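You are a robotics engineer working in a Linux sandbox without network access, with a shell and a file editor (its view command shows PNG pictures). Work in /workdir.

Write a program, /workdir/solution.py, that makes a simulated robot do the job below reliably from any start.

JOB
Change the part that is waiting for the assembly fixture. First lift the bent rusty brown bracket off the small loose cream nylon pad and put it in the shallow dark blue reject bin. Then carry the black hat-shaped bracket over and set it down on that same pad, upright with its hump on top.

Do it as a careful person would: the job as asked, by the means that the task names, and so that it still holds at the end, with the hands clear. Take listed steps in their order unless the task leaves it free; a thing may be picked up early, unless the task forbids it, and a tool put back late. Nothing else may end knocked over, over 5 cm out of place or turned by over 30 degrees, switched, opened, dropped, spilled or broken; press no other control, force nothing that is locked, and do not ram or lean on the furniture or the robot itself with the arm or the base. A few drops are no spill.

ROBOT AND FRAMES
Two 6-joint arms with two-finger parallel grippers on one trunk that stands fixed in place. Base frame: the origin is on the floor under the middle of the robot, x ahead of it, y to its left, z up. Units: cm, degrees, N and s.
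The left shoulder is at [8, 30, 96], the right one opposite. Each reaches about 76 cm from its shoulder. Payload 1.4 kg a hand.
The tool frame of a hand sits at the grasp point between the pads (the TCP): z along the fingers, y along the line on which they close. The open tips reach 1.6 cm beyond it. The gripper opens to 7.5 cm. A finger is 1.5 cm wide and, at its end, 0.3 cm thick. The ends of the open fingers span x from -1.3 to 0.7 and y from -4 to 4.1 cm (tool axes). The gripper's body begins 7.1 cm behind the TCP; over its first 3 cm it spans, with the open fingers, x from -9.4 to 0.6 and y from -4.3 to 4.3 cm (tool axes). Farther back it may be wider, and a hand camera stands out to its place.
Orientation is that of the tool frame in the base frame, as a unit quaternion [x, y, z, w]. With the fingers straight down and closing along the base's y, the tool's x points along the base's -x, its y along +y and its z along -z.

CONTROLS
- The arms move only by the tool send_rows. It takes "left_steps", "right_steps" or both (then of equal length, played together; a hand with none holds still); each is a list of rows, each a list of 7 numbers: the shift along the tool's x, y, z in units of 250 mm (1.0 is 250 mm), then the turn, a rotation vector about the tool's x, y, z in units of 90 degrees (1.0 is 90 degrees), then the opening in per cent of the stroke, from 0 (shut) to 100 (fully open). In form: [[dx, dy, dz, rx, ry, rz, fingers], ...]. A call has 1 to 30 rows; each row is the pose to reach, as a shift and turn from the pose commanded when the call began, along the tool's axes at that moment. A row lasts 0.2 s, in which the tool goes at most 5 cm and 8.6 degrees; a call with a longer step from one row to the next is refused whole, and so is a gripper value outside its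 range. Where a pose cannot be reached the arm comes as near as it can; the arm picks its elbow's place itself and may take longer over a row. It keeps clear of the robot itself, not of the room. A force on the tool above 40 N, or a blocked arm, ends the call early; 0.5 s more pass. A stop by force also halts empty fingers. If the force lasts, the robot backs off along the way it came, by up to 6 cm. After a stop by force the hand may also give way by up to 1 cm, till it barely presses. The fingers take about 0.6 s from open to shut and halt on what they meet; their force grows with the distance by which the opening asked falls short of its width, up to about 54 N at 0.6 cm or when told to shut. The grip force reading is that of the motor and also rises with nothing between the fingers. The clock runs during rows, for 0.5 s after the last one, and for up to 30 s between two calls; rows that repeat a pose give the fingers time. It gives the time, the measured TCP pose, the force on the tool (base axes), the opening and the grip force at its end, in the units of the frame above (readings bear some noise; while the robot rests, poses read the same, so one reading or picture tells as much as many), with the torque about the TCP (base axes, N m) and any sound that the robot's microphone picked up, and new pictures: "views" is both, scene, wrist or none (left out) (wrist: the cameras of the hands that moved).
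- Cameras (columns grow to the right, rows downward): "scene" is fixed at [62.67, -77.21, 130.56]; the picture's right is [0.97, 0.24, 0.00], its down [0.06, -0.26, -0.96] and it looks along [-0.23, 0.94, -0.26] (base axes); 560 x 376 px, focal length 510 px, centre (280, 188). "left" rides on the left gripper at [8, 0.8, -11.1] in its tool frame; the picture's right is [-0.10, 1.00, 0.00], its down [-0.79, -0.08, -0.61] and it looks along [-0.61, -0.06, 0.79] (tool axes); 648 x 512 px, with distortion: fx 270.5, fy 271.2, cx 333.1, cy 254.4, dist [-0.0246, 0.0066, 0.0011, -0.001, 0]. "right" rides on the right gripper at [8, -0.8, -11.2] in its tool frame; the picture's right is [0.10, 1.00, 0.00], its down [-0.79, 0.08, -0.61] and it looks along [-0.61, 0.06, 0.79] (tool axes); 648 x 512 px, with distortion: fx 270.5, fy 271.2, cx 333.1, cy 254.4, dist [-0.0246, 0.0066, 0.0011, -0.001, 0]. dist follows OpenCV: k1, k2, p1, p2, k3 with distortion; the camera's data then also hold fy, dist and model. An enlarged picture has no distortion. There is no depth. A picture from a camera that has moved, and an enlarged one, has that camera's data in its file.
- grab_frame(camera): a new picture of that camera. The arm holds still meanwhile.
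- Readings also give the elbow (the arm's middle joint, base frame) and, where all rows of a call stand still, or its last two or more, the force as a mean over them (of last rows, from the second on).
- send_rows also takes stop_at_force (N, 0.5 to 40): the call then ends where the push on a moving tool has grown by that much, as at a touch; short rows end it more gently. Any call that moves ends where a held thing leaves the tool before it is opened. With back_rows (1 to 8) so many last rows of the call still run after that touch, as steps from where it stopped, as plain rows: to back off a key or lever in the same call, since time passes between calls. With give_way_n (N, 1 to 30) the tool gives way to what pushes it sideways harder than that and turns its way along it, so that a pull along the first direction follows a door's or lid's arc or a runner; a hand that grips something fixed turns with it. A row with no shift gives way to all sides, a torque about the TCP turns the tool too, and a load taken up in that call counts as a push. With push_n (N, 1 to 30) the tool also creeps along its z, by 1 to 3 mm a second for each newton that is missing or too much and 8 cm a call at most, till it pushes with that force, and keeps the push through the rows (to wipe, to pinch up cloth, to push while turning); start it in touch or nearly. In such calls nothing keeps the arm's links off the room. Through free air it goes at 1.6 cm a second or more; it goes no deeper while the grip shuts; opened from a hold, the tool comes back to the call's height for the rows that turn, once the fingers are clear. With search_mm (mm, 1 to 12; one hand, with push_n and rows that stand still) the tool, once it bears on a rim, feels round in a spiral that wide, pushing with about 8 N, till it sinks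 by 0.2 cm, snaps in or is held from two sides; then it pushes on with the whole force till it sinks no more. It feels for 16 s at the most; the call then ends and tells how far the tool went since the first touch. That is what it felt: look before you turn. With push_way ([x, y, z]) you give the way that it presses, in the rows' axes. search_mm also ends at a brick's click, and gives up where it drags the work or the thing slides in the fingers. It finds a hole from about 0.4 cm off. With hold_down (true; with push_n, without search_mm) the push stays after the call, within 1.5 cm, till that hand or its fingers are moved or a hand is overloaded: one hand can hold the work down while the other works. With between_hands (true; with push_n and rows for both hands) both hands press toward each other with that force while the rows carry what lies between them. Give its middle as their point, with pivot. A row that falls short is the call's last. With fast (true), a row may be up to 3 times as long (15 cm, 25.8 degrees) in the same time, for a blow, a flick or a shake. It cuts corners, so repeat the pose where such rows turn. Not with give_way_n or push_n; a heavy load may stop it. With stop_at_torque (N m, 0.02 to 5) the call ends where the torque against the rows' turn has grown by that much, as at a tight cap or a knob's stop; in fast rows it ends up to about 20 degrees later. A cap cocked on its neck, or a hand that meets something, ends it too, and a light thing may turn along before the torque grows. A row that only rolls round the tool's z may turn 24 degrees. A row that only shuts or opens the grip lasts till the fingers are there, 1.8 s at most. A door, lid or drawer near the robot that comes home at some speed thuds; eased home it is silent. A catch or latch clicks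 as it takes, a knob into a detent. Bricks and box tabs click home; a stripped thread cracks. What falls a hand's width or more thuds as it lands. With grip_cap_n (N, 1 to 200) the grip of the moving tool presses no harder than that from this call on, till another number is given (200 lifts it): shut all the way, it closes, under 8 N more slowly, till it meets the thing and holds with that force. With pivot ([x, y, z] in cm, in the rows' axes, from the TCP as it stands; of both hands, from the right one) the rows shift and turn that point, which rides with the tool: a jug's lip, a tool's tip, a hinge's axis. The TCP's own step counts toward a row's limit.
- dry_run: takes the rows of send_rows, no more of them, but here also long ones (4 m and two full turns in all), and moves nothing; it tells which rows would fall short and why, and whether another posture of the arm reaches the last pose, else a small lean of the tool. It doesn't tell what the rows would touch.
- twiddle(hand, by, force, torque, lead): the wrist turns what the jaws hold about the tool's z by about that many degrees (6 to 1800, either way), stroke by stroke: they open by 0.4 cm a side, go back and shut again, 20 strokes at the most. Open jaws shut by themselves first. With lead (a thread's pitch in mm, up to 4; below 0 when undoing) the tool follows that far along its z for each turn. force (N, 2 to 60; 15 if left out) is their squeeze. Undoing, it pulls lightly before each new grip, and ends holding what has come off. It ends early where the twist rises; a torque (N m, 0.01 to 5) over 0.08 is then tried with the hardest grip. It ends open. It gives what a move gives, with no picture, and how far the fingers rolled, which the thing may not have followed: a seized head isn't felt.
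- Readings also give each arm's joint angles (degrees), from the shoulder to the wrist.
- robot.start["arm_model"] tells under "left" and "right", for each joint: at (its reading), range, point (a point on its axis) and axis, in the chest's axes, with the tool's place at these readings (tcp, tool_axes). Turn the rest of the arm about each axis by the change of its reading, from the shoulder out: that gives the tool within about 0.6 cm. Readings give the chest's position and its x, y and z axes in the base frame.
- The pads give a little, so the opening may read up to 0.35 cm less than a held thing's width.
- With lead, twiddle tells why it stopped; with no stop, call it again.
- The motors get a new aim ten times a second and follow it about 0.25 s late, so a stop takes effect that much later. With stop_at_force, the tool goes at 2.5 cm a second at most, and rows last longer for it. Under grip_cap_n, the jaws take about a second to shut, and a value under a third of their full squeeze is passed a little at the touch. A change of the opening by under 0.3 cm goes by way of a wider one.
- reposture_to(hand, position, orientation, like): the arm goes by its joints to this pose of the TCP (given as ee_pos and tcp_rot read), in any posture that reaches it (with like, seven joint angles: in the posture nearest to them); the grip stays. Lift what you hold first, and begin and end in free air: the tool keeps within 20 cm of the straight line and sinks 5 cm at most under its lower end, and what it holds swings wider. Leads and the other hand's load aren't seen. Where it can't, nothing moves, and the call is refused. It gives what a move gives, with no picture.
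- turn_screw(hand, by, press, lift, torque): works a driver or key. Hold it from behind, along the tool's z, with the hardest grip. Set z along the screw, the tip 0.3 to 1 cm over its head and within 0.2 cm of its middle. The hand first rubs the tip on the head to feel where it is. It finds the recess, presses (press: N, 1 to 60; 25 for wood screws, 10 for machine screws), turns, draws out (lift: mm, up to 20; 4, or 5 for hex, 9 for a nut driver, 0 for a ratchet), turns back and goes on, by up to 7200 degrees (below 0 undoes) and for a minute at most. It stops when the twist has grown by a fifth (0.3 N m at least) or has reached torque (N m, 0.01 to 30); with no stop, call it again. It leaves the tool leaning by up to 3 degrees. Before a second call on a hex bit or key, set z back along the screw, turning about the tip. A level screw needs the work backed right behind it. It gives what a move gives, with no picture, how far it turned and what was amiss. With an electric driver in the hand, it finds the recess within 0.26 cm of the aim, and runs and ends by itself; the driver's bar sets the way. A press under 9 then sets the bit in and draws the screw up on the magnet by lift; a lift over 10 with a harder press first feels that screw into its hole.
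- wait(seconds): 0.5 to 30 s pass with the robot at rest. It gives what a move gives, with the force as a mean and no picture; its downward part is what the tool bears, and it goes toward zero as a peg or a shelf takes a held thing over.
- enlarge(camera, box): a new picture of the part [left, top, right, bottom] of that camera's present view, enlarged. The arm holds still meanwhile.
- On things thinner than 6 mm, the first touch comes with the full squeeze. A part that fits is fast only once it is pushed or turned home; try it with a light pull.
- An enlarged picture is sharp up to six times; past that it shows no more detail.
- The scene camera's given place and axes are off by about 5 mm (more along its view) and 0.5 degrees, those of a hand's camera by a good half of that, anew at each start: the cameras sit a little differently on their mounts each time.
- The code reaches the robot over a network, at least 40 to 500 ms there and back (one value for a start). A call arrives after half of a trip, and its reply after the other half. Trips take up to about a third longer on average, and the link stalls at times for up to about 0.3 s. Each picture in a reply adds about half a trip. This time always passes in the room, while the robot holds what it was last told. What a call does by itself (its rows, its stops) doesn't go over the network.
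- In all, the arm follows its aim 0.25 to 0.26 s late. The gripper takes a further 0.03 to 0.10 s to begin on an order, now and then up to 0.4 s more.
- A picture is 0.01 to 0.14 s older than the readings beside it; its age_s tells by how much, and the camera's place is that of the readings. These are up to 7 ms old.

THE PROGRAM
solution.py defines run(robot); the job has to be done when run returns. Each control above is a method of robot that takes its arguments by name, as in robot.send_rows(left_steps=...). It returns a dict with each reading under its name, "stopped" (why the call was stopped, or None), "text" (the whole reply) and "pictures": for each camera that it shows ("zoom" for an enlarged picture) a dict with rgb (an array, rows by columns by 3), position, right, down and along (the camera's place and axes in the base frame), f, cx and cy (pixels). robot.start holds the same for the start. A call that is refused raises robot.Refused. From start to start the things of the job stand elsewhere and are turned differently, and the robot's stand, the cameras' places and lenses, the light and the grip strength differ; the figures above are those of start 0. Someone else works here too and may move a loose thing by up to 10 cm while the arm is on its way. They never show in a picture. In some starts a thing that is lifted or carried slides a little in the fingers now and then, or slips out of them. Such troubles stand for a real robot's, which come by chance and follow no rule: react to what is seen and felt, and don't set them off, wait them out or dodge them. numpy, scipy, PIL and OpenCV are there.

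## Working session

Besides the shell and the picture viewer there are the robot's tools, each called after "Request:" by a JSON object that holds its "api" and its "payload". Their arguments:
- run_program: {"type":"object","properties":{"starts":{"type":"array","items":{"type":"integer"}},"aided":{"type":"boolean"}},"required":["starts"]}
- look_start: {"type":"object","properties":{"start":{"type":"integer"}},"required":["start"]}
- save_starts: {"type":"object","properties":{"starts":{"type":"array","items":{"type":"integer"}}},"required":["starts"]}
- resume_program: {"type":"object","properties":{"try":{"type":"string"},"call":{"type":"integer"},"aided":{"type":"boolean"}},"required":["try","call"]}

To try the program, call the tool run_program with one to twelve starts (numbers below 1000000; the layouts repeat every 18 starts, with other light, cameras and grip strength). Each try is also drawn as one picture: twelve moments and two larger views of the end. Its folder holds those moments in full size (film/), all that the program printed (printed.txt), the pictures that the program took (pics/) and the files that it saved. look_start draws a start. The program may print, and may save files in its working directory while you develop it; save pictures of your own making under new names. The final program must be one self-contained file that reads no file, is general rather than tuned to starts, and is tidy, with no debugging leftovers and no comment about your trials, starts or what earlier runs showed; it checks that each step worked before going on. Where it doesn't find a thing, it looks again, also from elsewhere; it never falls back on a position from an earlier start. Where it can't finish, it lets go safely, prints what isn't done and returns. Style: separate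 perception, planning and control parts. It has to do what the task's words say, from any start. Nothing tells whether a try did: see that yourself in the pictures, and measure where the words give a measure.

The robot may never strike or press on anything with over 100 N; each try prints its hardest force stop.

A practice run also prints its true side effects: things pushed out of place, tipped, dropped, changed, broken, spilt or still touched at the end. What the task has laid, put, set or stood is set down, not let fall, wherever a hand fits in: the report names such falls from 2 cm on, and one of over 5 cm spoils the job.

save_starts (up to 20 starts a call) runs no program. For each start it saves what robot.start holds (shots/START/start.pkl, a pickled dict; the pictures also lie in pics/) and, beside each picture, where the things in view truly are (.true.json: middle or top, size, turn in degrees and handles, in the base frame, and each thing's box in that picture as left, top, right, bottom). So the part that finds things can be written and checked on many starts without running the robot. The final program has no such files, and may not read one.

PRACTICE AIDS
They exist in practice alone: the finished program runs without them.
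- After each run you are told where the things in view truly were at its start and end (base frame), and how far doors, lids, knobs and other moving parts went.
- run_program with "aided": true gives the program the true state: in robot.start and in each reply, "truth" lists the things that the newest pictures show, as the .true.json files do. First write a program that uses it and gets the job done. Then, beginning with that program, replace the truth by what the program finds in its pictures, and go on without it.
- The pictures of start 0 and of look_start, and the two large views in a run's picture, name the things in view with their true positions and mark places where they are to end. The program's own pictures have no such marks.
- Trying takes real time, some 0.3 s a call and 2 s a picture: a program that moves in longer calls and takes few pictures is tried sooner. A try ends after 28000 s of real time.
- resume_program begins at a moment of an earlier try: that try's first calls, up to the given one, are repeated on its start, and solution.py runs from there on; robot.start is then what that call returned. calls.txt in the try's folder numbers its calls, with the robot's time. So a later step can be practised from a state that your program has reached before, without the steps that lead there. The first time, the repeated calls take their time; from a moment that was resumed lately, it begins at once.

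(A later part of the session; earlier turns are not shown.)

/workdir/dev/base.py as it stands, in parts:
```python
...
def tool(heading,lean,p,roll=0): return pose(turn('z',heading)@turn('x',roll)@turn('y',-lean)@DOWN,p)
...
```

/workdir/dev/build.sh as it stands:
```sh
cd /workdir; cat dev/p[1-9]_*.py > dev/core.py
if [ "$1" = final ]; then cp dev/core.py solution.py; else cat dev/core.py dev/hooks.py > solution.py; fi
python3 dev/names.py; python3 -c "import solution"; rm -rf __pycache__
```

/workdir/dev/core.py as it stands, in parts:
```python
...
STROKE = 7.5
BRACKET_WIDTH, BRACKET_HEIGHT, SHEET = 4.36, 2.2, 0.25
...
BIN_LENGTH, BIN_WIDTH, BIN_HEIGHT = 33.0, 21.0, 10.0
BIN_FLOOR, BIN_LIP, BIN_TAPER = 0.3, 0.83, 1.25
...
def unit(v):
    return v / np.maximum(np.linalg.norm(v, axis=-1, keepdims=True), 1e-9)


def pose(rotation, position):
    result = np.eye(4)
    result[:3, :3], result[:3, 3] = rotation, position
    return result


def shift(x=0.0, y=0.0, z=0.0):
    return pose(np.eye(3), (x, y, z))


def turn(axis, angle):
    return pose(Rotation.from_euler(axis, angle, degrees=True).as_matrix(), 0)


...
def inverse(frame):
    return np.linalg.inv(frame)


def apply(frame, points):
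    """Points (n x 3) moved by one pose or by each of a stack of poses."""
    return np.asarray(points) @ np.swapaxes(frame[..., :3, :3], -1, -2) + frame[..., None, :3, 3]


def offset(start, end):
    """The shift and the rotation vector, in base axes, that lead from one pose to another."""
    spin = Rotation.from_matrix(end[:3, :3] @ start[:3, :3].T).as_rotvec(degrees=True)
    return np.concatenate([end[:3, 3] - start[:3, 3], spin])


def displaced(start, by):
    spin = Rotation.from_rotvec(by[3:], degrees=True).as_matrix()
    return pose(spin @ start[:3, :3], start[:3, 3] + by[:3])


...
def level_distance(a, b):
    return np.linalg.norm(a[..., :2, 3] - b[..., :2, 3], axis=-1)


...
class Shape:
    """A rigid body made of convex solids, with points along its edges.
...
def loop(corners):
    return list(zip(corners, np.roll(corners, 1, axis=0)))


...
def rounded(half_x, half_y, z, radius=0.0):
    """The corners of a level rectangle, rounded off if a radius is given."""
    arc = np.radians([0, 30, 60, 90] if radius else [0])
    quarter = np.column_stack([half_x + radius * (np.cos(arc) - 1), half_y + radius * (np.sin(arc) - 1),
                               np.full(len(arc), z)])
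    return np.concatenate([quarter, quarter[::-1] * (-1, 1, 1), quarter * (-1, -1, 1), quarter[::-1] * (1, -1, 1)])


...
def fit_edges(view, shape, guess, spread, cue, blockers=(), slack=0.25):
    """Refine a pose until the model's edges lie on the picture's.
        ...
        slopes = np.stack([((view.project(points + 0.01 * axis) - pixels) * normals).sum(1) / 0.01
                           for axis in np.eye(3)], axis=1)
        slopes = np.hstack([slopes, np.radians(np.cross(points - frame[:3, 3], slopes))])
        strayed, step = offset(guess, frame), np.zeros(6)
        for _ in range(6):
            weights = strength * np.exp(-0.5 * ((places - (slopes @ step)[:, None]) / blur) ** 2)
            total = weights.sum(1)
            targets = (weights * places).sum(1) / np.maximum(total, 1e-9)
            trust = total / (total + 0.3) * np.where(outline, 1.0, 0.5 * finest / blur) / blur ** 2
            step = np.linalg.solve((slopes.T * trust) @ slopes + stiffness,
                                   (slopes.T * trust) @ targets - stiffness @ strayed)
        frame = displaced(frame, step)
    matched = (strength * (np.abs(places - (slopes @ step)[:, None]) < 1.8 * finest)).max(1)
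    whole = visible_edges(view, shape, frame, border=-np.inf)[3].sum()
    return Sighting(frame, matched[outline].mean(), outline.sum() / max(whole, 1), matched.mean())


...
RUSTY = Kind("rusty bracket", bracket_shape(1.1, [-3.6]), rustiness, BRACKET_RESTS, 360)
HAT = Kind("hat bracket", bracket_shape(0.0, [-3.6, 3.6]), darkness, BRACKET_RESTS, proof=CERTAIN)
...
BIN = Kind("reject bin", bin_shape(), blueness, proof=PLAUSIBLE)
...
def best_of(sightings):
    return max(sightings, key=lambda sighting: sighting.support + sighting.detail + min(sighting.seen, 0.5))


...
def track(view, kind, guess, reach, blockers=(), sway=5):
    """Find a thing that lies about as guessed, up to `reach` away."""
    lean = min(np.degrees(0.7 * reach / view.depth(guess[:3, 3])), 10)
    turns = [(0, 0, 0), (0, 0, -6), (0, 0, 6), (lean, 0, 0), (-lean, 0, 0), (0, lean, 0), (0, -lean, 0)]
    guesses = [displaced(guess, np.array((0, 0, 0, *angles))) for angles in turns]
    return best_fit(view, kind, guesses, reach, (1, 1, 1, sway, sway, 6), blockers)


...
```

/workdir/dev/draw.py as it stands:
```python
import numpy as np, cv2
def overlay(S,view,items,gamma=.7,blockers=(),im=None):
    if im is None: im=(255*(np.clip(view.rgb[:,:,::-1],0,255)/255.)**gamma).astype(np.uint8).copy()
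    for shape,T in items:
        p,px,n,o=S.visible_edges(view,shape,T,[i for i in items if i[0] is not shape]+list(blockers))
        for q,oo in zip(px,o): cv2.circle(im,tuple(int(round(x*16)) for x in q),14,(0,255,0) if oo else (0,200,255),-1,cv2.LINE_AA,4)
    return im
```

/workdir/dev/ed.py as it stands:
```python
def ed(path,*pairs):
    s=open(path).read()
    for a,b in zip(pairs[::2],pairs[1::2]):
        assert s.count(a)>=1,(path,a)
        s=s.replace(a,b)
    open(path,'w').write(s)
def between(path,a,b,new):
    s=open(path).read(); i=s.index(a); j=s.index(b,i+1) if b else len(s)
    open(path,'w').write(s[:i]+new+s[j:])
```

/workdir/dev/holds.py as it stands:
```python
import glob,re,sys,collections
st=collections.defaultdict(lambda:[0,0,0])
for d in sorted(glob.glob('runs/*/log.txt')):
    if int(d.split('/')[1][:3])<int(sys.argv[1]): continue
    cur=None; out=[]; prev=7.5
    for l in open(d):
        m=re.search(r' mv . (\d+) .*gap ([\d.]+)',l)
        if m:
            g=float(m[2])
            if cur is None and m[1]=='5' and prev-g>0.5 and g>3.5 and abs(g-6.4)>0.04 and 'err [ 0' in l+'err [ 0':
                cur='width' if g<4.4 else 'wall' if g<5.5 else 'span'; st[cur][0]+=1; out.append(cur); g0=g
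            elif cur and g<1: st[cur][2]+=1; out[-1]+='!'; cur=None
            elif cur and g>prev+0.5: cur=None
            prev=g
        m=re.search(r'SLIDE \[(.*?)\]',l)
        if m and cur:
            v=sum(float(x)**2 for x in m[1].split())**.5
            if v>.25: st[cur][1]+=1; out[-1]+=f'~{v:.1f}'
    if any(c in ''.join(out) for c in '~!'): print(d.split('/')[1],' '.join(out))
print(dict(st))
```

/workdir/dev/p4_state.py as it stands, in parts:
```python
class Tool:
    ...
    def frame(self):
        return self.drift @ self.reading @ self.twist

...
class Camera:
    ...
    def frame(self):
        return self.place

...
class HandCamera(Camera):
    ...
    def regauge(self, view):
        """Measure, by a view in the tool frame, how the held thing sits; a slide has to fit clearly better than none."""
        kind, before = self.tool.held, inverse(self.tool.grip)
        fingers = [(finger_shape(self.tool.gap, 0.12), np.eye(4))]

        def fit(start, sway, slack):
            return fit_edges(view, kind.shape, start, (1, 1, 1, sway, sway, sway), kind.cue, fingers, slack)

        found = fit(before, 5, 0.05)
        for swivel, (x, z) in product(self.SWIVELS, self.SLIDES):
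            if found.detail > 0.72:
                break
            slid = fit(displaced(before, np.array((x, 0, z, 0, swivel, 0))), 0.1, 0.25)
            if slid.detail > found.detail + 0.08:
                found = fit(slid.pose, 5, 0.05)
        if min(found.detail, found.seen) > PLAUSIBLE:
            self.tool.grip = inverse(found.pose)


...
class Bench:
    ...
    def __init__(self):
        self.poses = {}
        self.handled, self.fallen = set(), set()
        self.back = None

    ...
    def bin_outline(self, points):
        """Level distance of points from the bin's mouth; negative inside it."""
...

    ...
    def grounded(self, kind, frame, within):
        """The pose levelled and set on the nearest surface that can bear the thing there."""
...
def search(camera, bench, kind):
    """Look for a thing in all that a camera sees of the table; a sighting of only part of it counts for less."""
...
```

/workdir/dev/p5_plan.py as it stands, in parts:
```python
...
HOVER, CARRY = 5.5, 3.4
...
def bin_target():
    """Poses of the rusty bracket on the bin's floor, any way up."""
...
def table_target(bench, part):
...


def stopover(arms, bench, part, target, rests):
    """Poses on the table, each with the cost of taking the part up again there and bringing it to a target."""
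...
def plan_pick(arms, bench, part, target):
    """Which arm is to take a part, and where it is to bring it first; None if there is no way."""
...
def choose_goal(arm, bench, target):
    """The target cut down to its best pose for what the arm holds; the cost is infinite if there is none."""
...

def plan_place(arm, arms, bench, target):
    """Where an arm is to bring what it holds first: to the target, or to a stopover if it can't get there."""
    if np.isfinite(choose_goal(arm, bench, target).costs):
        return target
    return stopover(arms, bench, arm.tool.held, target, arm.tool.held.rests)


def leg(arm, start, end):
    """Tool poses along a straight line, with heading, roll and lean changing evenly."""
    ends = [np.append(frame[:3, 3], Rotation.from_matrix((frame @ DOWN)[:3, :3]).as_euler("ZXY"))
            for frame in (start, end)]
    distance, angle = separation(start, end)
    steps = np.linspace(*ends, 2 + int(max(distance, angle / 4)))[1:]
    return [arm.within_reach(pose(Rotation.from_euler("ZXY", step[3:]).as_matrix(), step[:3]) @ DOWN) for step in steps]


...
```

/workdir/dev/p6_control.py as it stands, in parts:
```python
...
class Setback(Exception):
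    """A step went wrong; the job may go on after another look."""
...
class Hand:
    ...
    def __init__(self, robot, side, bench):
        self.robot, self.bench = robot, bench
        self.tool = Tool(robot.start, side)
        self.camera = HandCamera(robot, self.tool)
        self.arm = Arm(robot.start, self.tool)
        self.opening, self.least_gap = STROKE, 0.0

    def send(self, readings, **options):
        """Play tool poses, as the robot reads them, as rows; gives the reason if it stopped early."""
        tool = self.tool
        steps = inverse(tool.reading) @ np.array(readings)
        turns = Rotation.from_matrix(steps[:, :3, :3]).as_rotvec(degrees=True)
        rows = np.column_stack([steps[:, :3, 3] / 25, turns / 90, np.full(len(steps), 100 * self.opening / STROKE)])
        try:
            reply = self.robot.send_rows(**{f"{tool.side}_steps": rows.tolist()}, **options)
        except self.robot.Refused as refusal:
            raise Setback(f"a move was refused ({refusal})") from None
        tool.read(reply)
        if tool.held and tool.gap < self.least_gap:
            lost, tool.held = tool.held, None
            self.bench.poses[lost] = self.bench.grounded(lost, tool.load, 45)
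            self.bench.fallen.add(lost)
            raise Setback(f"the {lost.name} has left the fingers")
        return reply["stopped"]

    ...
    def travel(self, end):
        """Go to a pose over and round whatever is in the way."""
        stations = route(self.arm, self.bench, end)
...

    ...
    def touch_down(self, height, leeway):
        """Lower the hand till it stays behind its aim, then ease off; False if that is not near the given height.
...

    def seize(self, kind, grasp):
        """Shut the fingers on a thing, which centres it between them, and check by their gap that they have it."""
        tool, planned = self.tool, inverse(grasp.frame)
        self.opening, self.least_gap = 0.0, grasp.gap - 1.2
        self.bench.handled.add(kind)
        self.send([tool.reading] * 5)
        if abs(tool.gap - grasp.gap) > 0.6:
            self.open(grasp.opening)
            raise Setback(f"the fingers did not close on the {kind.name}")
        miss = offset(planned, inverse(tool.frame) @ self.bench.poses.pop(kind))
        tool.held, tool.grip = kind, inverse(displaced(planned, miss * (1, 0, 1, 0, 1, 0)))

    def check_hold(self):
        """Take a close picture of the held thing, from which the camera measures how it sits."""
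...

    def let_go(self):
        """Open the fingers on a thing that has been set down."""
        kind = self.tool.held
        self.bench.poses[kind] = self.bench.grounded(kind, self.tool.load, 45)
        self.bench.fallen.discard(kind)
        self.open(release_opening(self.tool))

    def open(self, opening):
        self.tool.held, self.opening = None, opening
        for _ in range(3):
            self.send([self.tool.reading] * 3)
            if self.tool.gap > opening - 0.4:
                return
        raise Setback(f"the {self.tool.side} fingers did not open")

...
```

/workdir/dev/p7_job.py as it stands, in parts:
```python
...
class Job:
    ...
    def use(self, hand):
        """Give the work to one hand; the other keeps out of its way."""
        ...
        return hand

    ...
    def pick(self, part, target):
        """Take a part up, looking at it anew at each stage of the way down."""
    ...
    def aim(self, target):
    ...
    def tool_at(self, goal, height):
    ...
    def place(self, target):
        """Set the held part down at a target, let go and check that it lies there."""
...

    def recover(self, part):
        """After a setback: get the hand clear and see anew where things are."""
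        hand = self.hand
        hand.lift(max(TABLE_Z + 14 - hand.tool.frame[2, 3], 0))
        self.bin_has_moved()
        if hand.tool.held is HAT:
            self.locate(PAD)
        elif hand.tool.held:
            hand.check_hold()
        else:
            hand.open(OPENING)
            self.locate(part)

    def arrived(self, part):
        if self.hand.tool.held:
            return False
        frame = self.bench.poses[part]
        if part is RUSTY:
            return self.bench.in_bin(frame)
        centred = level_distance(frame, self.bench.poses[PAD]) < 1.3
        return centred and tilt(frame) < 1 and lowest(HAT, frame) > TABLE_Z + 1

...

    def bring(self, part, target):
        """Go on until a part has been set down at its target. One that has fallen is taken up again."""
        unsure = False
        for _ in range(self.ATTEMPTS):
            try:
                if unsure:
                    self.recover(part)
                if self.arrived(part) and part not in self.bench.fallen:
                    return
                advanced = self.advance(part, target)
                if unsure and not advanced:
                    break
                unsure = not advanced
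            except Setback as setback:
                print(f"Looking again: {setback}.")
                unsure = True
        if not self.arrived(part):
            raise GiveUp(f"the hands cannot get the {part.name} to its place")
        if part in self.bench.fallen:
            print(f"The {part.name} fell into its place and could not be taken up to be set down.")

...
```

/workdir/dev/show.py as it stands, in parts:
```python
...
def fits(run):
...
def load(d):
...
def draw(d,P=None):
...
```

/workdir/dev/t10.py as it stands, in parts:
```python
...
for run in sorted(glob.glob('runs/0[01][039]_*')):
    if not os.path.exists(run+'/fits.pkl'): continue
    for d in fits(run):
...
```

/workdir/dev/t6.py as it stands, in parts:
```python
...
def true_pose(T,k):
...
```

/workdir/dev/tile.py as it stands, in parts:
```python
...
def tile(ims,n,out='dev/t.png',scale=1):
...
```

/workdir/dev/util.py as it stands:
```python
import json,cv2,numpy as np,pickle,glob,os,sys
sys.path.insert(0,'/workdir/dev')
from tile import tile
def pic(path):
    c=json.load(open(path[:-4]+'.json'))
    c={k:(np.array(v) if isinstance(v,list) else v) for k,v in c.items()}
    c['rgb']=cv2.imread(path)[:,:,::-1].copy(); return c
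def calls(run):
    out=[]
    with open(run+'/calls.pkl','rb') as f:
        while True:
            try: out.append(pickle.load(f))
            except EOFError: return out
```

```bash
cd /workdir; python3 - <<'EOF'
import sys; sys.path.insert(0,'dev')
from ed import *
ed('dev/p4_state.py','how the held thing sits; a slide has to fit clearly better than none."""','how the held thing sits; a slide has to fit clearly better."""')
ed('dev/p6_control.py','''            lost, tool.held = tool.held, None
            self.bench.poses[lost] = self.bench.grounded(lost, tool.load, 45)
            self.bench.fallen.add(lost)
            raise Setback(f"the {lost.name} has left the fingers")
''','''            self.least_gap = None
            raise Setback(f"the {tool.held.name} has slipped")
''','if tool.held and tool.gap < self.least_gap:','if self.least_gap and tool.gap < self.least_gap:',
'self.opening, self.least_gap = STROKE, 0.0\n','''self.opening, self.least_gap = STROKE, None

    @property
    def slipped(self):
        """Whether the fingers have shut further than the thing that they took up would let them."""
        return self.tool.held and not self.least_gap
''','''        self.opening, self.least_gap = 0.0, grasp.gap - 1.2
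        self.bench.handled.add(kind)
        self.send([tool.reading] * 5)
        if abs(tool.gap - grasp.gap) > 0.6:
''','''        self.bench.handled.add(kind)
        if abs(self.shut() - grasp.gap) > 0.6:
''','''inverse(displaced(planned, miss * (1, 0, 1, 0, 1, 0)))
''','''inverse(displaced(planned, miss * (1, 0, 1, 0, 1, 0)))
        self.least_gap = grasp.gap - 1.2
''','''    def seize(''','''    def shut(self):
        """Shut the fingers as far as they go; gives their gap."""
        self.opening = 0.0
        self.send([self.tool.reading] * 5)
        return self.tool.gap

    def seize(''','''    def let_go(self):
        """Open the fingers on a thing that has been set down."""
        kind = self.tool.held
        self.bench.poses[kind] = self.bench.grounded(kind, self.tool.load, 45)
        self.bench.fallen.discard(kind)
''','''    def let_go(self):
        """Open the fingers, and note the thing that they had as lying under them."""
        kind = self.tool.held
        self.bench.poses[kind] = self.bench.grounded(kind, self.tool.load, 45)
        self.bench.fallen[kind] = self.slipped
''','self.tool.held, self.opening = None, opening','self.tool.held, self.least_gap, self.opening = None, None, opening')
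ed('dev/p4_state.py','self.handled, self.fallen = set(), set()','self.handled, self.fallen = set(), {RUSTY: False, HAT: False}')
ed('dev/p7_job.py','part not in self.bench.fallen','not self.bench.fallen[part]','if part in self.bench.fallen','if self.bench.fallen[part]',
'''    def recover(self, part):
        """After a setback: get the hand clear and see anew where things are."""
        hand = self.hand
''','''    def shed(self, part):
        """After a slip, empty the hand: a part that is still caught askew in it is let down where there is room."""
        hand, bench = self.hand, self.bench
        if hand.shut() > SHEET / 2:
            over_bin = bench.bin_outline([hand.tool.frame[:3, 3]])[0] < 0
            goal = self.aim(bin_target() if over_bin and part is RUSTY else table_target(bench, part))
            hand.travel(self.tool_at(goal, HOVER))
            hand.touch_down(self.tool_at(goal, 0)[2, 3], 1.0)
        hand.let_go()

    def recover(self, part):
        """After a setback: get the hand clear and see anew where things are."""
        hand = self.hand
        if hand.slipped:
            self.shed(part)
''','''            if self.hand.tool.held:
                self.place(table_target(''','''            if self.hand.slipped:
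                self.shed(self.hand.tool.held)
            if self.hand.tool.held:
                self.place(table_target(''')
between('dev/p7_job.py','''        if self.hand.tool.held:
            self.place(plan_place''','    def bring','''        first = target
        if not self.hand.tool.held:
            plan = plan_pick(self.arms, self.bench, part, target)
            if plan is None:
                return False
            index, first = plan
            self.use(self.hands[index])
            self.pick(part, first)
        if not np.isfinite(choose_goal(self.hand.arm, self.bench, first).costs):
            first = stopover(self.arms, self.bench, part, target, part.rests)
        self.place(first)
        return True

''')
between('dev/p5_plan.py','def plan_place','def leg(','')
EOF
sh dev/build.sh; sed -i 's/has left the fingers/has (left the fingers|slipped)/' dev/holds.py
cat > dev/t15.py <<'EOF'
import glob,re,numpy as np
np.set_printoptions(suppress=True,linewidth=200)
out={}
for f in sorted(glob.glob('runs/01[5689]*/log.txt')):
    last={};k=None;pk={}
    for l in open(f):
        m=re.search(r'track (\w+).* s([\d.]+) v([\d.]+)',l)
        if m: k=m
        m=re.search(r'align (.) (\w+) drift \[(.*?)\] twist \[(.*?)\]',l)
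        if m and m[2]!='FAIL':
            v=np.array((m[3]+' '+m[4]).split(),float)
            if m[1] in last and pk[m[1]]!=k[1]:
                d=v-last[m[1]]; out.setdefault(k[1],[]).append([d[2],np.linalg.norm(v[3:])-np.linalg.norm(last[m[1]][3:]),float(k[2]),float(k[3]),v[2]])
            last[m[1]]=v; pk[m[1]]=k[1]
for k,v in out.items():
    v=np.array(v); print(k,len(v),'dz rms',np.sqrt((v[:,0]**2).mean()).round(2),'mean',v[:,0].mean().round(2),'max',abs(v[:,0]).max().round(1),'|tw| change rms',v[:,1].std().round(1),'abs z',v[:,4].mean().round(2),v[:,4].std().round(2))
v=np.array(out['reject']); print(v[np.argsort(v[:,3])][:,:4].round(1).T)
EOF
python3 dev/t15.py
```

```text
reject 32 dz rms 0.49 mean -0.04 max 1.6 |tw| change rms 2.2 abs z -0.04 0.6
hat 22 dz rms 0.56 mean 0.17 max 1.8 |tw| change rms 2.4 abs z 0.02 0.7
pad 29 dz rms 0.39 mean -0.16 max 0.8 |tw| change rms 1.7 abs z -0.07 0.89
rusty 7 dz rms 0.73 mean -0.59 max 1.5 |tw| change rms 2.3 abs z 0.36 0.13
[[-0.3 -0.2 -0.4 -0.6 -0.1  0.1 -0.3 -0.1 -0.1  0.3 -0.5  0.3 -0.5 -0.8 -0.1 -1.6  0.1  0.1  0.2  0.2  0.1  0.1  0.1 -0.3  0.4 -0.3 -0.3  0.3  0.8  0.7  1.   0.4]
 [ 2.1  2.4  2.7  1.2 -0.6  0.7  2.2  6.6  2.7 -0.6  0.  -0.3  1.9  0.5 -0.6  2.1 -0.7  4.4  0.3  0.4  2.4  4.6 -1.7  0.  -2.   0.9  6.4 -0.8 -2.1 -0.6 -1.9  1. ]
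 [ 0.8  0.9  0.9  0.8  0.9  0.9  0.9  0.8  0.8  0.8  0.9  0.9  0.9  0.9  1.   0.9  0.9  0.7  0.9  0.9  0.9  0.9  0.9  0.9  0.9  0.8  0.9  0.9  1.   0.9  0.7  0.8]
 [ 0.3  0.3  0.3  0.4  0.4  0.4  0.4  0.4  0.4  0.4  0.4  0.4  0.4  0.4  0.4  0.4  0.4  0.4  0.4  0.4  0.4  0.4  0.4  0.4  0.4  0.4  0.4  0.5  0.5  0.5  0.7  0.7]]
```

```bash
cd /workdir; cat > dev/t16.py <<'EOF'
from show import *
np.set_printoptions(suppress=True,linewidth=200)
_bo=S.best_of
def bo(s):
    s=list(s)
    for f in s: o=offset(G,f.pose); print(f'    {f.support:.2f}/{f.detail:.2f} v{f.seen:.2f}',o[:3].round(1),o[3:].round())
    return _bo(s)
S.best_of=bo
ims=[]
for run in sorted(glob.glob('runs/01[5-9]_*')):
    for d in fits(run):
        if d['kind'] is not BIN or d['name']!='track' or d['frame'][1,3]<-60: continue
        G=d['guess']; o=offset(G,d['pose'])
        if np.linalg.norm(o[3:5])>6 or abs(o[2])>1.2 or d['support']<.7:
            print(run,d['n']); v,bl=load(d); track(v,BIN,G,3.5,bl); ims.append(draw(d))
tile(ims,4,scale=.6)
EOF
python3 dev/t16.py
```

```text
runs/015_start10 100
    0.69/0.61 v0.90 [ 0.   0.  -0.9] [-1. -0. -0.]
    0.71/0.63 v0.90 [-0.1  0.1 -0.9] [-0. -0. -0.]
    0.70/0.62 v0.90 [-0.1  0.1 -0.9] [-0. -0. -0.]
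    0.69/0.60 v0.90 [-0.   0.  -0.9] [-0. -0. -0.]
runs/015_start10 107
    0.68/0.58 v0.90 [ 0.   0.  -0.9] [-0. -0. -0.]
    0.70/0.58 v0.91 [-0.1  0.1 -1. ] [-0. -0. -0.]
    0.70/0.58 v0.91 [-0.1  0.1 -0.9] [-0. -0. -0.]
    0.70/0.58 v0.91 [-0.1  0.1 -1. ] [-0. -0. -0.]
runs/015_start11 30
    0.59/0.56 v1.00 [-0.1  0.2  0.3] [-0. -0. -0.]
    0.58/0.56 v1.00 [-0.2  0.3  0.3] [-0. -0. -0.]
    0.49/0.46 v1.01 [-2.5  2.2 -0.6] [1. 3. 5.]
    0.53/0.53 v1.01 [-0.5  0.6  0.1] [-0.  1.  0.]
runs/015_start11 44
    0.46/0.46 v1.00 [-0.6  1.4 -0.3] [ 1. -1. -1.]
    0.26/0.27 v1.00 [-5.7  2.6 -1.1] [ 2.  1. 13.]
    0.46/0.50 v1.00 [-1.3  3.  -1. ] [ 1. -1. -1.]
    0.45/0.47 v1.00 [-0.5  1.2 -0.1] [ 0. -1. -1.]
runs/015_start11 121
    0.63/0.66 v0.40 [ 0.8 -0.5  0.2] [-2.  5.  1.]
    0.94/0.73 v0.44 [ 0.8 -1.3  0.2] [-1.  6.  1.]
    0.93/0.71 v0.43 [ 0.8 -1.7  0.2] [-0.  6.  1.]
    0.96/0.51 v0.45 [ 1.6 -3.3 -0.6] [-0.  4.  1.]
runs/015_start11 124
    0.70/0.70 v1.00 [-0.8 -1.2  0.5] [-0.  0.  1.]
    0.65/0.67 v1.00 [-1.3 -0.6  0.2] [-0.  1.  1.]
    0.65/0.67 v1.00 [-1.3 -0.7  0.2] [-0.  1.  1.]
    0.65/0.66 v1.00 [-1.3 -0.7  0.2] [-0.  1.  1.]
runs/015_start2 34
    0.84/0.75 v0.42 [ 1.4 -0.4  0. ] [ 1.  7. -0.]
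    0.73/0.50 v0.47 [ 0.4 -0.9 -1.3] [ 1. -4. -2.]
    0.94/0.71 v0.44 [ 0.6 -0.7 -0.9] [-1. -6. -0.]
    0.60/0.59 v0.47 [ 0.9 -0.8 -0.4] [ 4.  7. -2.]
runs/015_start2 37
    0.64/0.55 v0.43 [ 0.8 -0.   0.4] [3. 6. 5.]
    0.81/0.68 v0.42 [ 0.3 -0.7  1. ] [1. 8. 1.]
    0.80/0.62 v0.42 [-0.2  0.4  0.9] [1. 6. 1.]
    0.72/0.59 v0.41 [-1.4  0.   0.6] [ 3.  5. -3.]
runs/015_start4 146
    0.57/0.43 v0.58 [ 1.2 -0.6 -0.3] [-2. -2. -3.]
    0.65/0.42 v0.62 [ 1.1 -1.7 -0.8] [-1. -3. -3.]
    0.63/0.52 v0.83 [ 2.4 -2.2 -1. ] [-0. -5. -1.]
    0.63/0.52 v0.85 [ 2.4 -2.2 -1. ] [ 0. -5. -1.]
runs/015_start7 75
    0.65/0.53 v1.00 [-0.   0.  -0.2] [-0.  0.  0.]
    0.65/0.53 v1.00 [-0.   0.  -0.2] [-0.  0.  0.]
    0.65/0.53 v1.00 [ 0.   0.  -0.1] [-0.  0.  0.]
    0.65/0.54 v1.00 [-0.   0.  -0.2] [-0.  0.  0.]
runs/016_start198 48
    0.85/0.50 v0.38 [-0.3  0.7  0.1] [-2. -6.  0.]
    0.84/0.65 v0.38 [ 0.5 -0.2  0. ] [-2. -7.  0.]
    0.80/0.63 v0.38 [-0.2 -0.7  0.6] [-2. -6.  0.]
    0.91/0.51 v0.39 [ 0.4  1.2 -0.5] [-3. -8.  0.]
runs/016_start203 29
    0.90/0.89 v0.42 [-1.6  1.   1.4] [-1.  4. -4.]
    0.90/0.77 v0.44 [-0.3  2.3  1.5] [-2.  7. -5.]
    0.93/0.78 v0.43 [-0.3  2.2  1.5] [-2.  6. -5.]
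    0.66/0.62 v0.46 [1.  0.9 1.1] [-0.  5. -5.]
runs/016_start207 59
    0.46/0.54 v0.42 [0.6 1.5 1.4] [-6. -3. -9.]
    0.71/0.49 v0.43 [ 4.4 -1.  -0.4] [-2.  5.  1.]
    0.66/0.66 v0.43 [ 3.5 -1.3  0. ] [-3.  4.  1.]
    0.50/0.40 v0.48 [ 3.7 -3.6 -0. ] [-14.  -9.   6.]
runs/016_start213 36
    0.66/0.67 v0.72 [ 1.6  0.2 -0.9] [ 2. -4. -0.]
    0.68/0.67 v0.70 [ 1.6  0.2 -0.9] [ 2. -4. -0.]
    0.66/0.67 v0.72 [ 1.6  0.2 -0.9] [ 2. -4. -0.]
    0.67/0.67 v0.72 [ 1.6  0.2 -0.9] [ 2. -4. -0.]
runs/016_start214 41
    0.73/0.59 v1.00 [ 0.2 -0.1 -1.7] [-0. -1.  0.]
    0.74/0.59 v1.00 [ 0.2 -0.1 -1.7] [-0. -1.  0.]
    0.74/0.60 v1.00 [ 0.1 -0.1 -1.7] [-0. -1.  0.]
    0.74/0.59 v1.00 [ 0.2 -0.1 -1.7] [-0. -1.  0.]
runs/018_start206 36
    0.62/0.51 v0.40 [-0.5 -0.1 -0.2] [-3.  2. -1.]
    0.44/0.46 v0.39 [-1.3 -0.2 -0.8] [-6.  3.  3.]
    0.62/0.51 v0.40 [-0.5 -0.1 -0.2] [-3.  2. -1.]
    0.69/0.52 v0.42 [-0.4 -0.2 -0.2] [-3.  3. -1.]
runs/018_start206 53
    0.94/0.73 v0.30 [ 0.1 -0.1  1.2] [3. 5. 1.]
    0.96/0.73 v0.30 [0.1 0.5 1.2] [3. 5. 1.]
    0.97/0.75 v0.35 [ 0.6  0.  -1.1] [  3. -11.   0.]
    0.96/0.73 v0.30 [0.1 0.5 1.2] [3. 5. 1.]
```

View /workdir/dev/t.png

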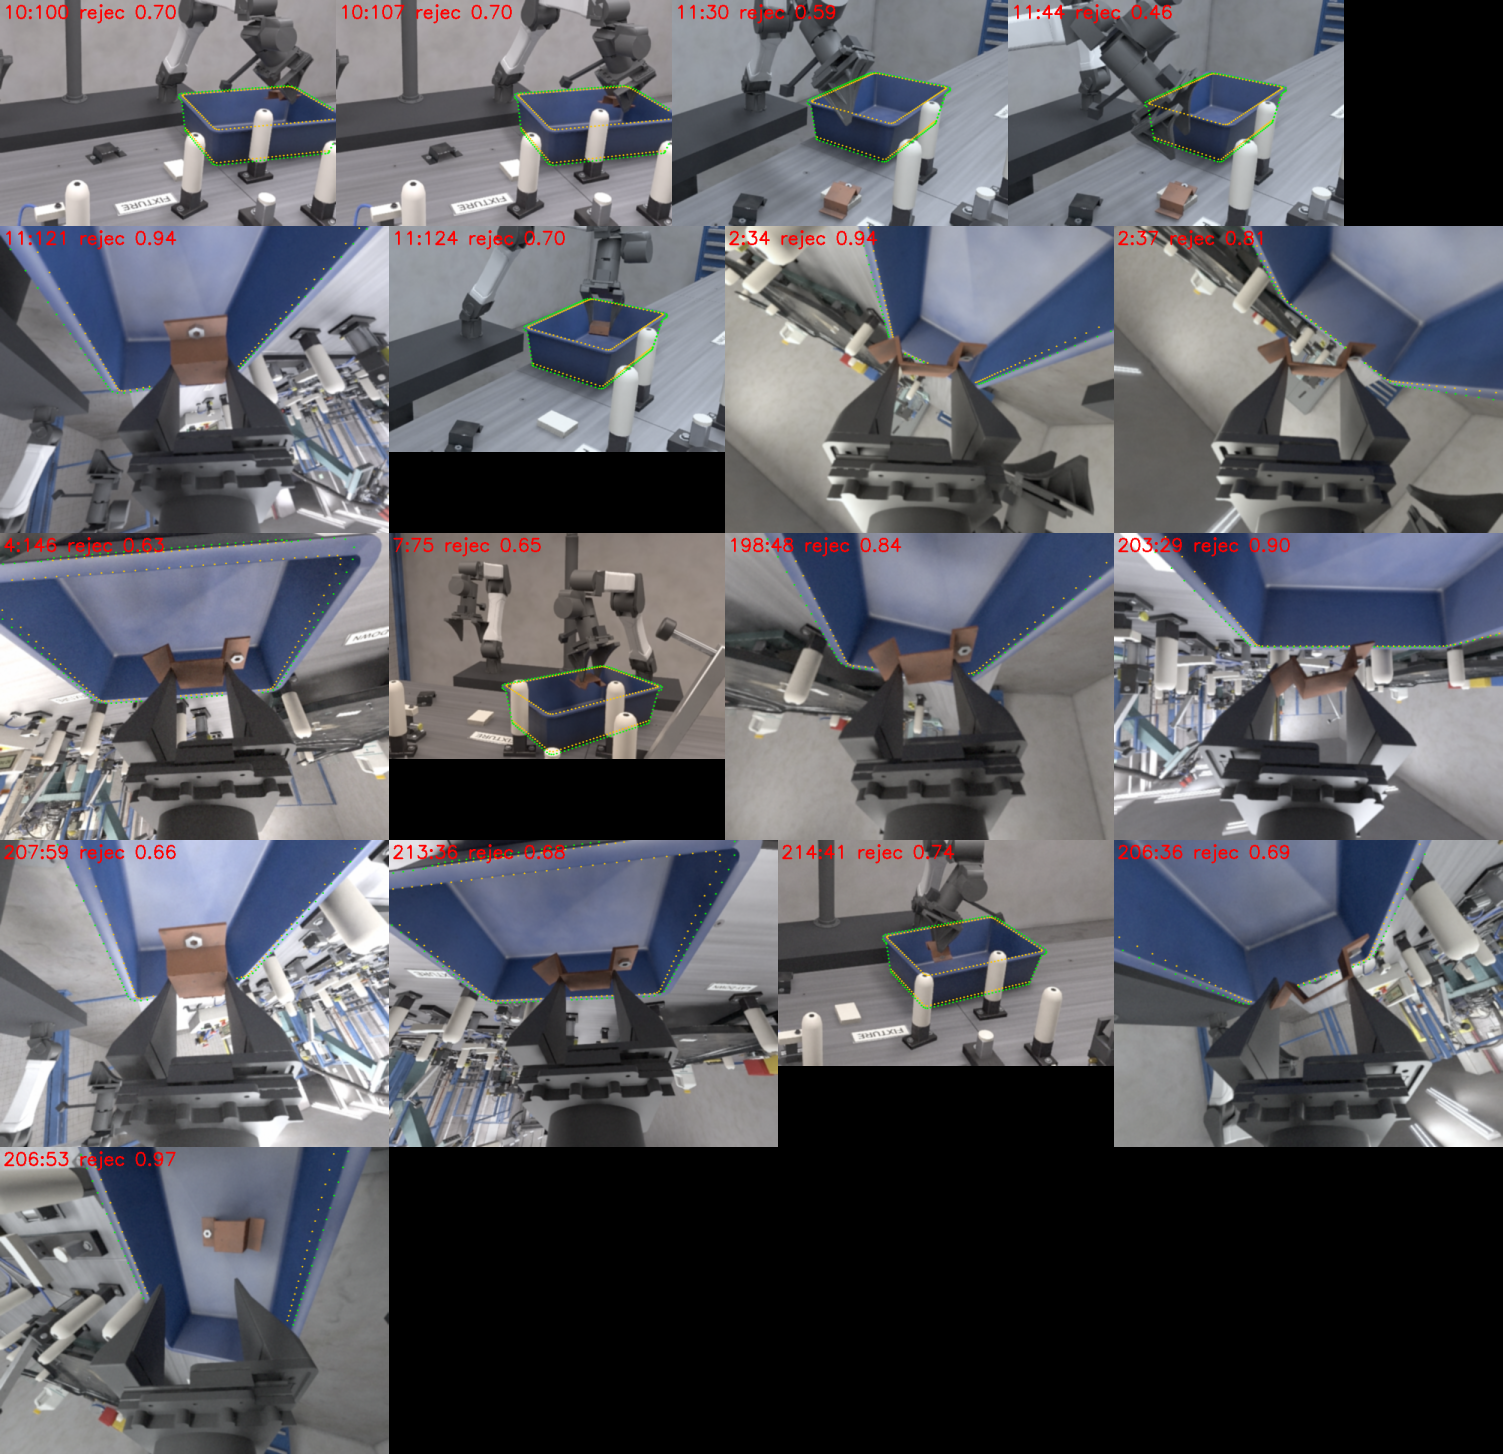

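```bash
cd /workdir; cat > dev/t16.py <<'EOF'
from show import *
np.set_printoptions(suppress=True,linewidth=200)
def mk(fw,fz,corner=True,mw=-0.2):
    def ring(wider, z, radius):
        return rounded(BIN_WIDTH / 2 + wider, BIN_LENGTH / 2 + wider, z, radius)
    rim, under = ring(BIN_LIP, 4.66, 2.0), ring(BIN_LIP, 4.3, 2.0)
    neck, sole = ring(0.0, 4.3, 1.0), ring(-BIN_TAPER, -BIN_HEIGHT / 2, 1.0)
    mouth, floor = ring(mw, 4.75, 1.0), ring(fw, fz, 0.0)
    rings=[ring(w,z,0) for w,z in ((-.1,4.3),(-.2,4.3),(fw+.05,fz),(fw+.1,fz))]
    walls=[[r[c] for r in rings for c in (k-1,k)] for k in range(4)]
    outside = loop(rim) + loop(under) + loop(sole) + list(zip(neck, sole))
    return BIN._replace(shape=Shape(walls, loop(mouth) + loop(floor)+(list(zip(floor,ring(-.4,4,0))) if corner else []), 1.0, outside, Shape([[*rim, *under], [*neck, *sole]])))
D=[(d,*load(d)) for run in sorted(glob.glob('runs/01[5-9]_*')) for d in fits(run) if d['kind'] is BIN and d['name']=='track' and d['frame'][2,3]<122 and d['frame'][0,3]<65 and d['support']>.6 and np.linalg.norm(d['frame'][:3,3]-d['pose'][:3,3])<40]
if __name__=='__main__':
    print(len(D))
    for fw,fz in product((-1.2,-1.45,-1.7),(-4.7,-4.4)):
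        k=mk(fw,fz,False); r=[]
        for d,v,bl in D:
            f=track(v,k,d['guess'],3.5,bl); o=offset(d['guess'],f.pose); r.append([f.support,f.detail,o[2],np.linalg.norm(o[3:5])])
        r=np.array(r); print(fw,fz,r.mean(0).round(3),r[:,2].std().round(2),r[:,3].max().round(1))
EOF
python3 dev/t16.py
```

```text
49
-1.2 -4.7 [ 0.882  0.564 -0.115  2.149] 0.49 6.6
-1.2 -4.4 [ 0.878  0.556 -0.064  2.956] 0.59 11.6
-1.45 -4.7 [ 0.861  0.566 -0.07   2.608] 0.5 8.4
-1.45 -4.4 [ 0.865  0.554 -0.094  2.766] 0.46 7.3
-1.7 -4.7 [ 0.861  0.576 -0.083  2.375] 0.5 9.2
-1.7 -4.4 [ 0.848  0.582 -0.05   2.57 ] 0.51 8.9
```

```bash
cd /workdir; cat > /tmp/v.py <<'EOF'
import sys; sys.path.insert(0,'dev')
from t16 import *
k=mk(-1.2,-4.7); ims=[]
for d,v,bl in [D[i] for i in (3,20,33,40)]:
    f=track(v,k,d['guess'],3.5,bl); print(d['run'],d['n'],f.support,f.detail)
    ims.append(overlay(S,v,[(k.shape,f.pose)],blockers=bl)[:380])
tile(ims,2,scale=1.2)
EOF
python3 /tmp/v.py
```

```text
runs/015_start10 86 0.91365606 0.5215469
runs/016_start201 58 0.88193256 0.5297824
runs/016_start213 36 0.9525096 0.5943266
runs/018_start218 30 0.9379124 0.614789
```

View /workdir/dev/t.png

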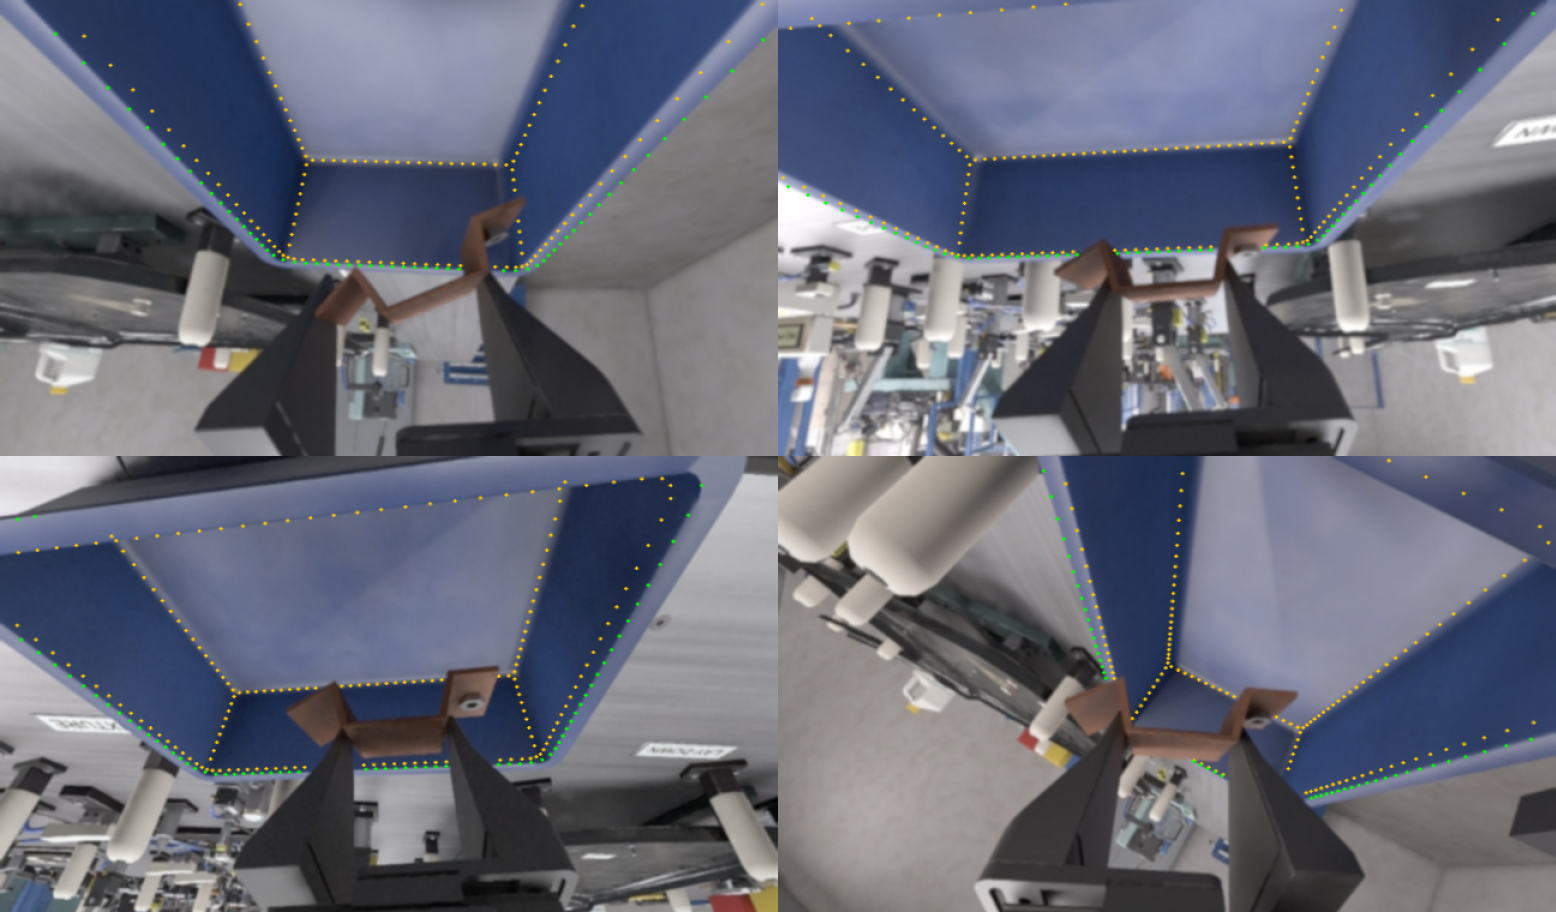

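```bash
cd /workdir; cat > dev/t17.py <<'EOF'
from t16 import *
def mk2(p):
    fw,fz,mw,mz,lip,rz,cw=p
    def ring(wider, z, radius):
        return rounded(BIN_WIDTH / 2 + wider, BIN_LENGTH / 2 + wider, z, radius)
    rim, under = ring(lip, rz, 2.0), ring(lip, 4.3, 2.0)
    neck, sole = ring(0.0, 4.3, 1.0), ring(-BIN_TAPER, -BIN_HEIGHT / 2, 1.0)
    mouth, floor = ring(mw, mz, 1.0), ring(fw, fz, 0.0)
    rings=[ring(w,z,0) for w,z in ((0,4.3),(-.1,4.3),(max(fw+.05,-1.3),fz),(max(fw+.1,-1.25),fz))]
    walls=[[r[c] for r in rings for c in (k-1,k)] for k in range(4)]
    outside = loop(rim) + loop(under) + loop(sole) + list(zip(neck, sole))
    return BIN._replace(shape=Shape(walls, loop(mouth) + loop(floor)+list(zip(floor,ring(cw,4,0))), 1.0, outside, Shape([[*rim, *under], [*neck, *sole]])))
if __name__=='__main__':
    p=np.array([-1.4,-4.6,-.1,4.75,.83,4.66,-.4]); E=D[::2]
    P=[track(v,mk2(p),d['guess'],3.5,bl).pose for d,v,bl in E]
    def ev(p,multi=False):
        k=mk2(p); F=[]
        for (d,v,bl),q in zip(E,P):
            st=[q]+([displaced(q,np.array(o)) for o in np.random.default_rng(0).normal(size=(10,6))*(.5,.5,.4,1,1,1)] if multi else [])
            F.append(max((fit_edges(v,k.shape,s,(1,1,1,5,5,5),k.cue,bl,.15) for s in st),key=lambda f:f.detail))
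        return np.mean([f.detail for f in F]),F
    for step in (.2,.1,.1):
        best,F=ev(p,True); P=[f.pose for f in F]; best,F=ev(p)
        for i in range(7):
            for s in (step,-step):
                while True:
                    q=p.copy(); q[i]+=s; e,F=ev(q)
                    if e<=best+.001 or q[5]<4.35: break
                    best,p,P=e,q,[f.pose for f in F]
        print(p.round(2),round(best,3),np.mean([f.support for f in F]).round(2),flush=True)
    pickle.dump((p,P),open('/tmp/binP.pkl','wb'))
EOF
time python3 dev/t17.py
```

```text
[-1.4  -4.6  -0.3   4.55  0.83  4.66  0.8 ] 0.655 0.89
[-1.4  -4.6  -0.3   4.65  0.83  4.66  0.8 ] 0.69 0.87
[-1.4  -4.6  -0.3   4.65  0.83  4.66  0.8 ] 0.696 0.88
real	1m49.911s
user	1m49.986s
sys	0m0.316s
```

```bash
cd /workdir; cat > dev/t18.py <<'EOF'
from t17 import *
import inspect
p,P=pickle.load(open('/tmp/binP.pkl','rb')); E=D[::2]
src=inspect.getsource(S.fit_edges)
def rep(name,k,again=False):
    r=[]
    for (d,v,bl),q in zip(E,P):
        f=S.track(v,k,d['guess'],3.5,bl)
        if again: f=best_of([f,S.fit_edges(v,k.shape,f.pose,(1,1,1,5,5,6),k.cue,bl,.4)])
        tip=v.frame@shift(z=12)
        o=offset(inverse(q)@tip,inverse(f.pose)@tip); r.append([np.linalg.norm(o[:2]),abs(o[2]),np.linalg.norm(o[3:]),-f.support,-f.detail])
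    r=np.array(r); print(name,r.mean(0).round(2),r.max(0).round(2),flush=True)
rep('old',BIN); k=mk2(p); p2=p.copy(); p2[6]=-.5; k2=mk2(p2); rep('new',k); rep('new+corner',k2)
for w in ('0.5','1.0','2.0'):
    exec(src.replace('0.5 * finest / blur',w),S.__dict__); rep('w'+w,k); rep('w'+w+' corner',k2)
EOF
time python3 dev/t18.py
```

```text
old [ 1.42  0.35  1.76 -0.87 -0.66] [ 3.    0.98  4.49 -0.63 -0.5 ]
new [ 0.28  0.13  0.37 -0.89 -0.69] [ 1.41  0.59  2.05 -0.71 -0.45]
new+corner [ 0.57  0.18  0.78 -0.89 -0.65] [ 2.18  0.81  4.   -0.72 -0.46]
w0.5 [ 0.56  0.29  0.58 -0.87 -0.72] [ 1.93  0.93  1.92 -0.65 -0.59]
w0.5 corner [ 0.58  0.3   0.57 -0.87 -0.68] [ 1.96  1.09  1.91 -0.64 -0.59]
w1.0 [ 0.61  0.29  0.72 -0.83 -0.72] [ 1.91  1.19  1.93 -0.56 -0.56]
w1.0 corner [ 0.67  0.31  0.8  -0.82 -0.69] [ 1.95  1.18  2.12 -0.56 -0.59]
w2.0 [ 0.87  0.33  1.32 -0.76 -0.7 ] [ 2.49  1.13  6.13 -0.53 -0.55]
w2.0 corner [ 0.86  0.36  1.42 -0.73 -0.66] [ 1.96  1.13  4.75 -0.4  -0.48]
real	1m4.628s
user	1m4.767s
sys	0m0.299s
```

```bash
cd /workdir; cat > dev/t18.py <<'EOF'
from t17 import *
import inspect
from t6 import true_pose
p,_=pickle.load(open('/tmp/binP.pkl','rb')); E=[]
for run in sorted(glob.glob('runs/01[035689]_*')):
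    if not os.path.exists(run+'/fits.pkl'): continue
    T=json.load(open(f"shots/{int(run.split('start')[1])%18}/pics/000_scene.true.json"))['things']; R,B=true_pose(T,RUSTY),true_pose(T,BIN); last=None
    for d in fits(run):
        if d['kind'] is RUSTY and d['name']=='track': last=d
        if d['kind'] is BIN and d['name']=='track' and np.linalg.norm(d['frame'][:3,3]-d['pose'][:3,3])<40 and last:
            if level_distance(last['guess'],R)<2.5 and d['support']>.6 and level_distance(d['guess'],B)<2.5:
                E.append((d,*load(d),apply(inverse(B),[(d['frame']@shift(z=13.7))[:3,3]+(R-last['guess'])[:3,3]])[0],B))
print(len(E))
src=inspect.getsource(S.fit_edges)
def rep(name,k):
    r=[]
    for d,v,bl,tcp,B in E:
        f=S.track(v,k,d['guess'],3.5,bl); P=f.pose if f.pose[:3,0]@B[:3,0]>0 else f.pose@turn('z',180)
        o=apply(inverse(P),[(v.frame@shift(z=13.7))[:3,3]])[0]-tcp; fw=unit((inverse(P)@v.frame)[:2,2]); r.append([np.linalg.norm(o[:2]),o[:2]@fw,o[2],-f.support,-f.detail])
    r=np.array(r); print(name,r.mean(0).round(2),r.std(0).round(2)[:3],r.max(0).round(2),flush=True)
if __name__=='__main__':
  rep('old',BIN); k=mk2(p); p2=p.copy(); p2[6]=-.5; k2=mk2(p2); rep('new',k); rep('new+corner',k2)
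  for w in ('0.25','0.5','1.0'):
    exec(src.replace('0.5 * finest / blur',w),S.__dict__); rep('w'+w,k); rep('w'+w+' corner',k2)
EOF
time python3 dev/t18.py
```

```text
24
old [ 1.36 -0.12  0.02 -0.87 -0.65] [0.59 1.08 0.61] [ 2.7   1.4   1.45 -0.68 -0.48]
new [ 1.03 -0.15 -0.02 -0.88 -0.68] [0.69 1.07 0.52] [ 2.89  1.17  1.14 -0.65 -0.4 ]
new+corner [ 0.93 -0.04 -0.08 -0.87 -0.66] [0.53 0.93 0.49] [ 2.32  1.76  1.14 -0.69 -0.53]
w0.25 [ 0.9   0.24 -0.3  -0.87 -0.69] [0.73 1.   0.43] [ 3.24  3.    1.16 -0.66 -0.54]
w0.25 corner [ 0.85  0.19 -0.26 -0.86 -0.66] [0.67 0.91 0.45] [ 2.72  2.3   1.14 -0.65 -0.52]
w0.5 [ 0.84  0.21 -0.34 -0.86 -0.72] [0.61 0.87 0.28] [ 2.33  1.9   0.31 -0.66 -0.59]
w0.5 corner [ 0.8   0.23 -0.34 -0.86 -0.69] [0.6  0.83 0.28] [ 2.3   1.9   0.31 -0.67 -0.6 ]
w1.0 [ 0.87  0.23 -0.33 -0.82 -0.72] [0.63 0.85 0.27] [ 2.38  1.8   0.32 -0.56 -0.62]
w1.0 corner [ 0.88  0.17 -0.33 -0.8  -0.69] [0.66 0.89 0.27] [ 2.32  1.85  0.28 -0.56 -0.58]
real	1m2.293s
user	1m2.386s
sys	0m0.436s
```

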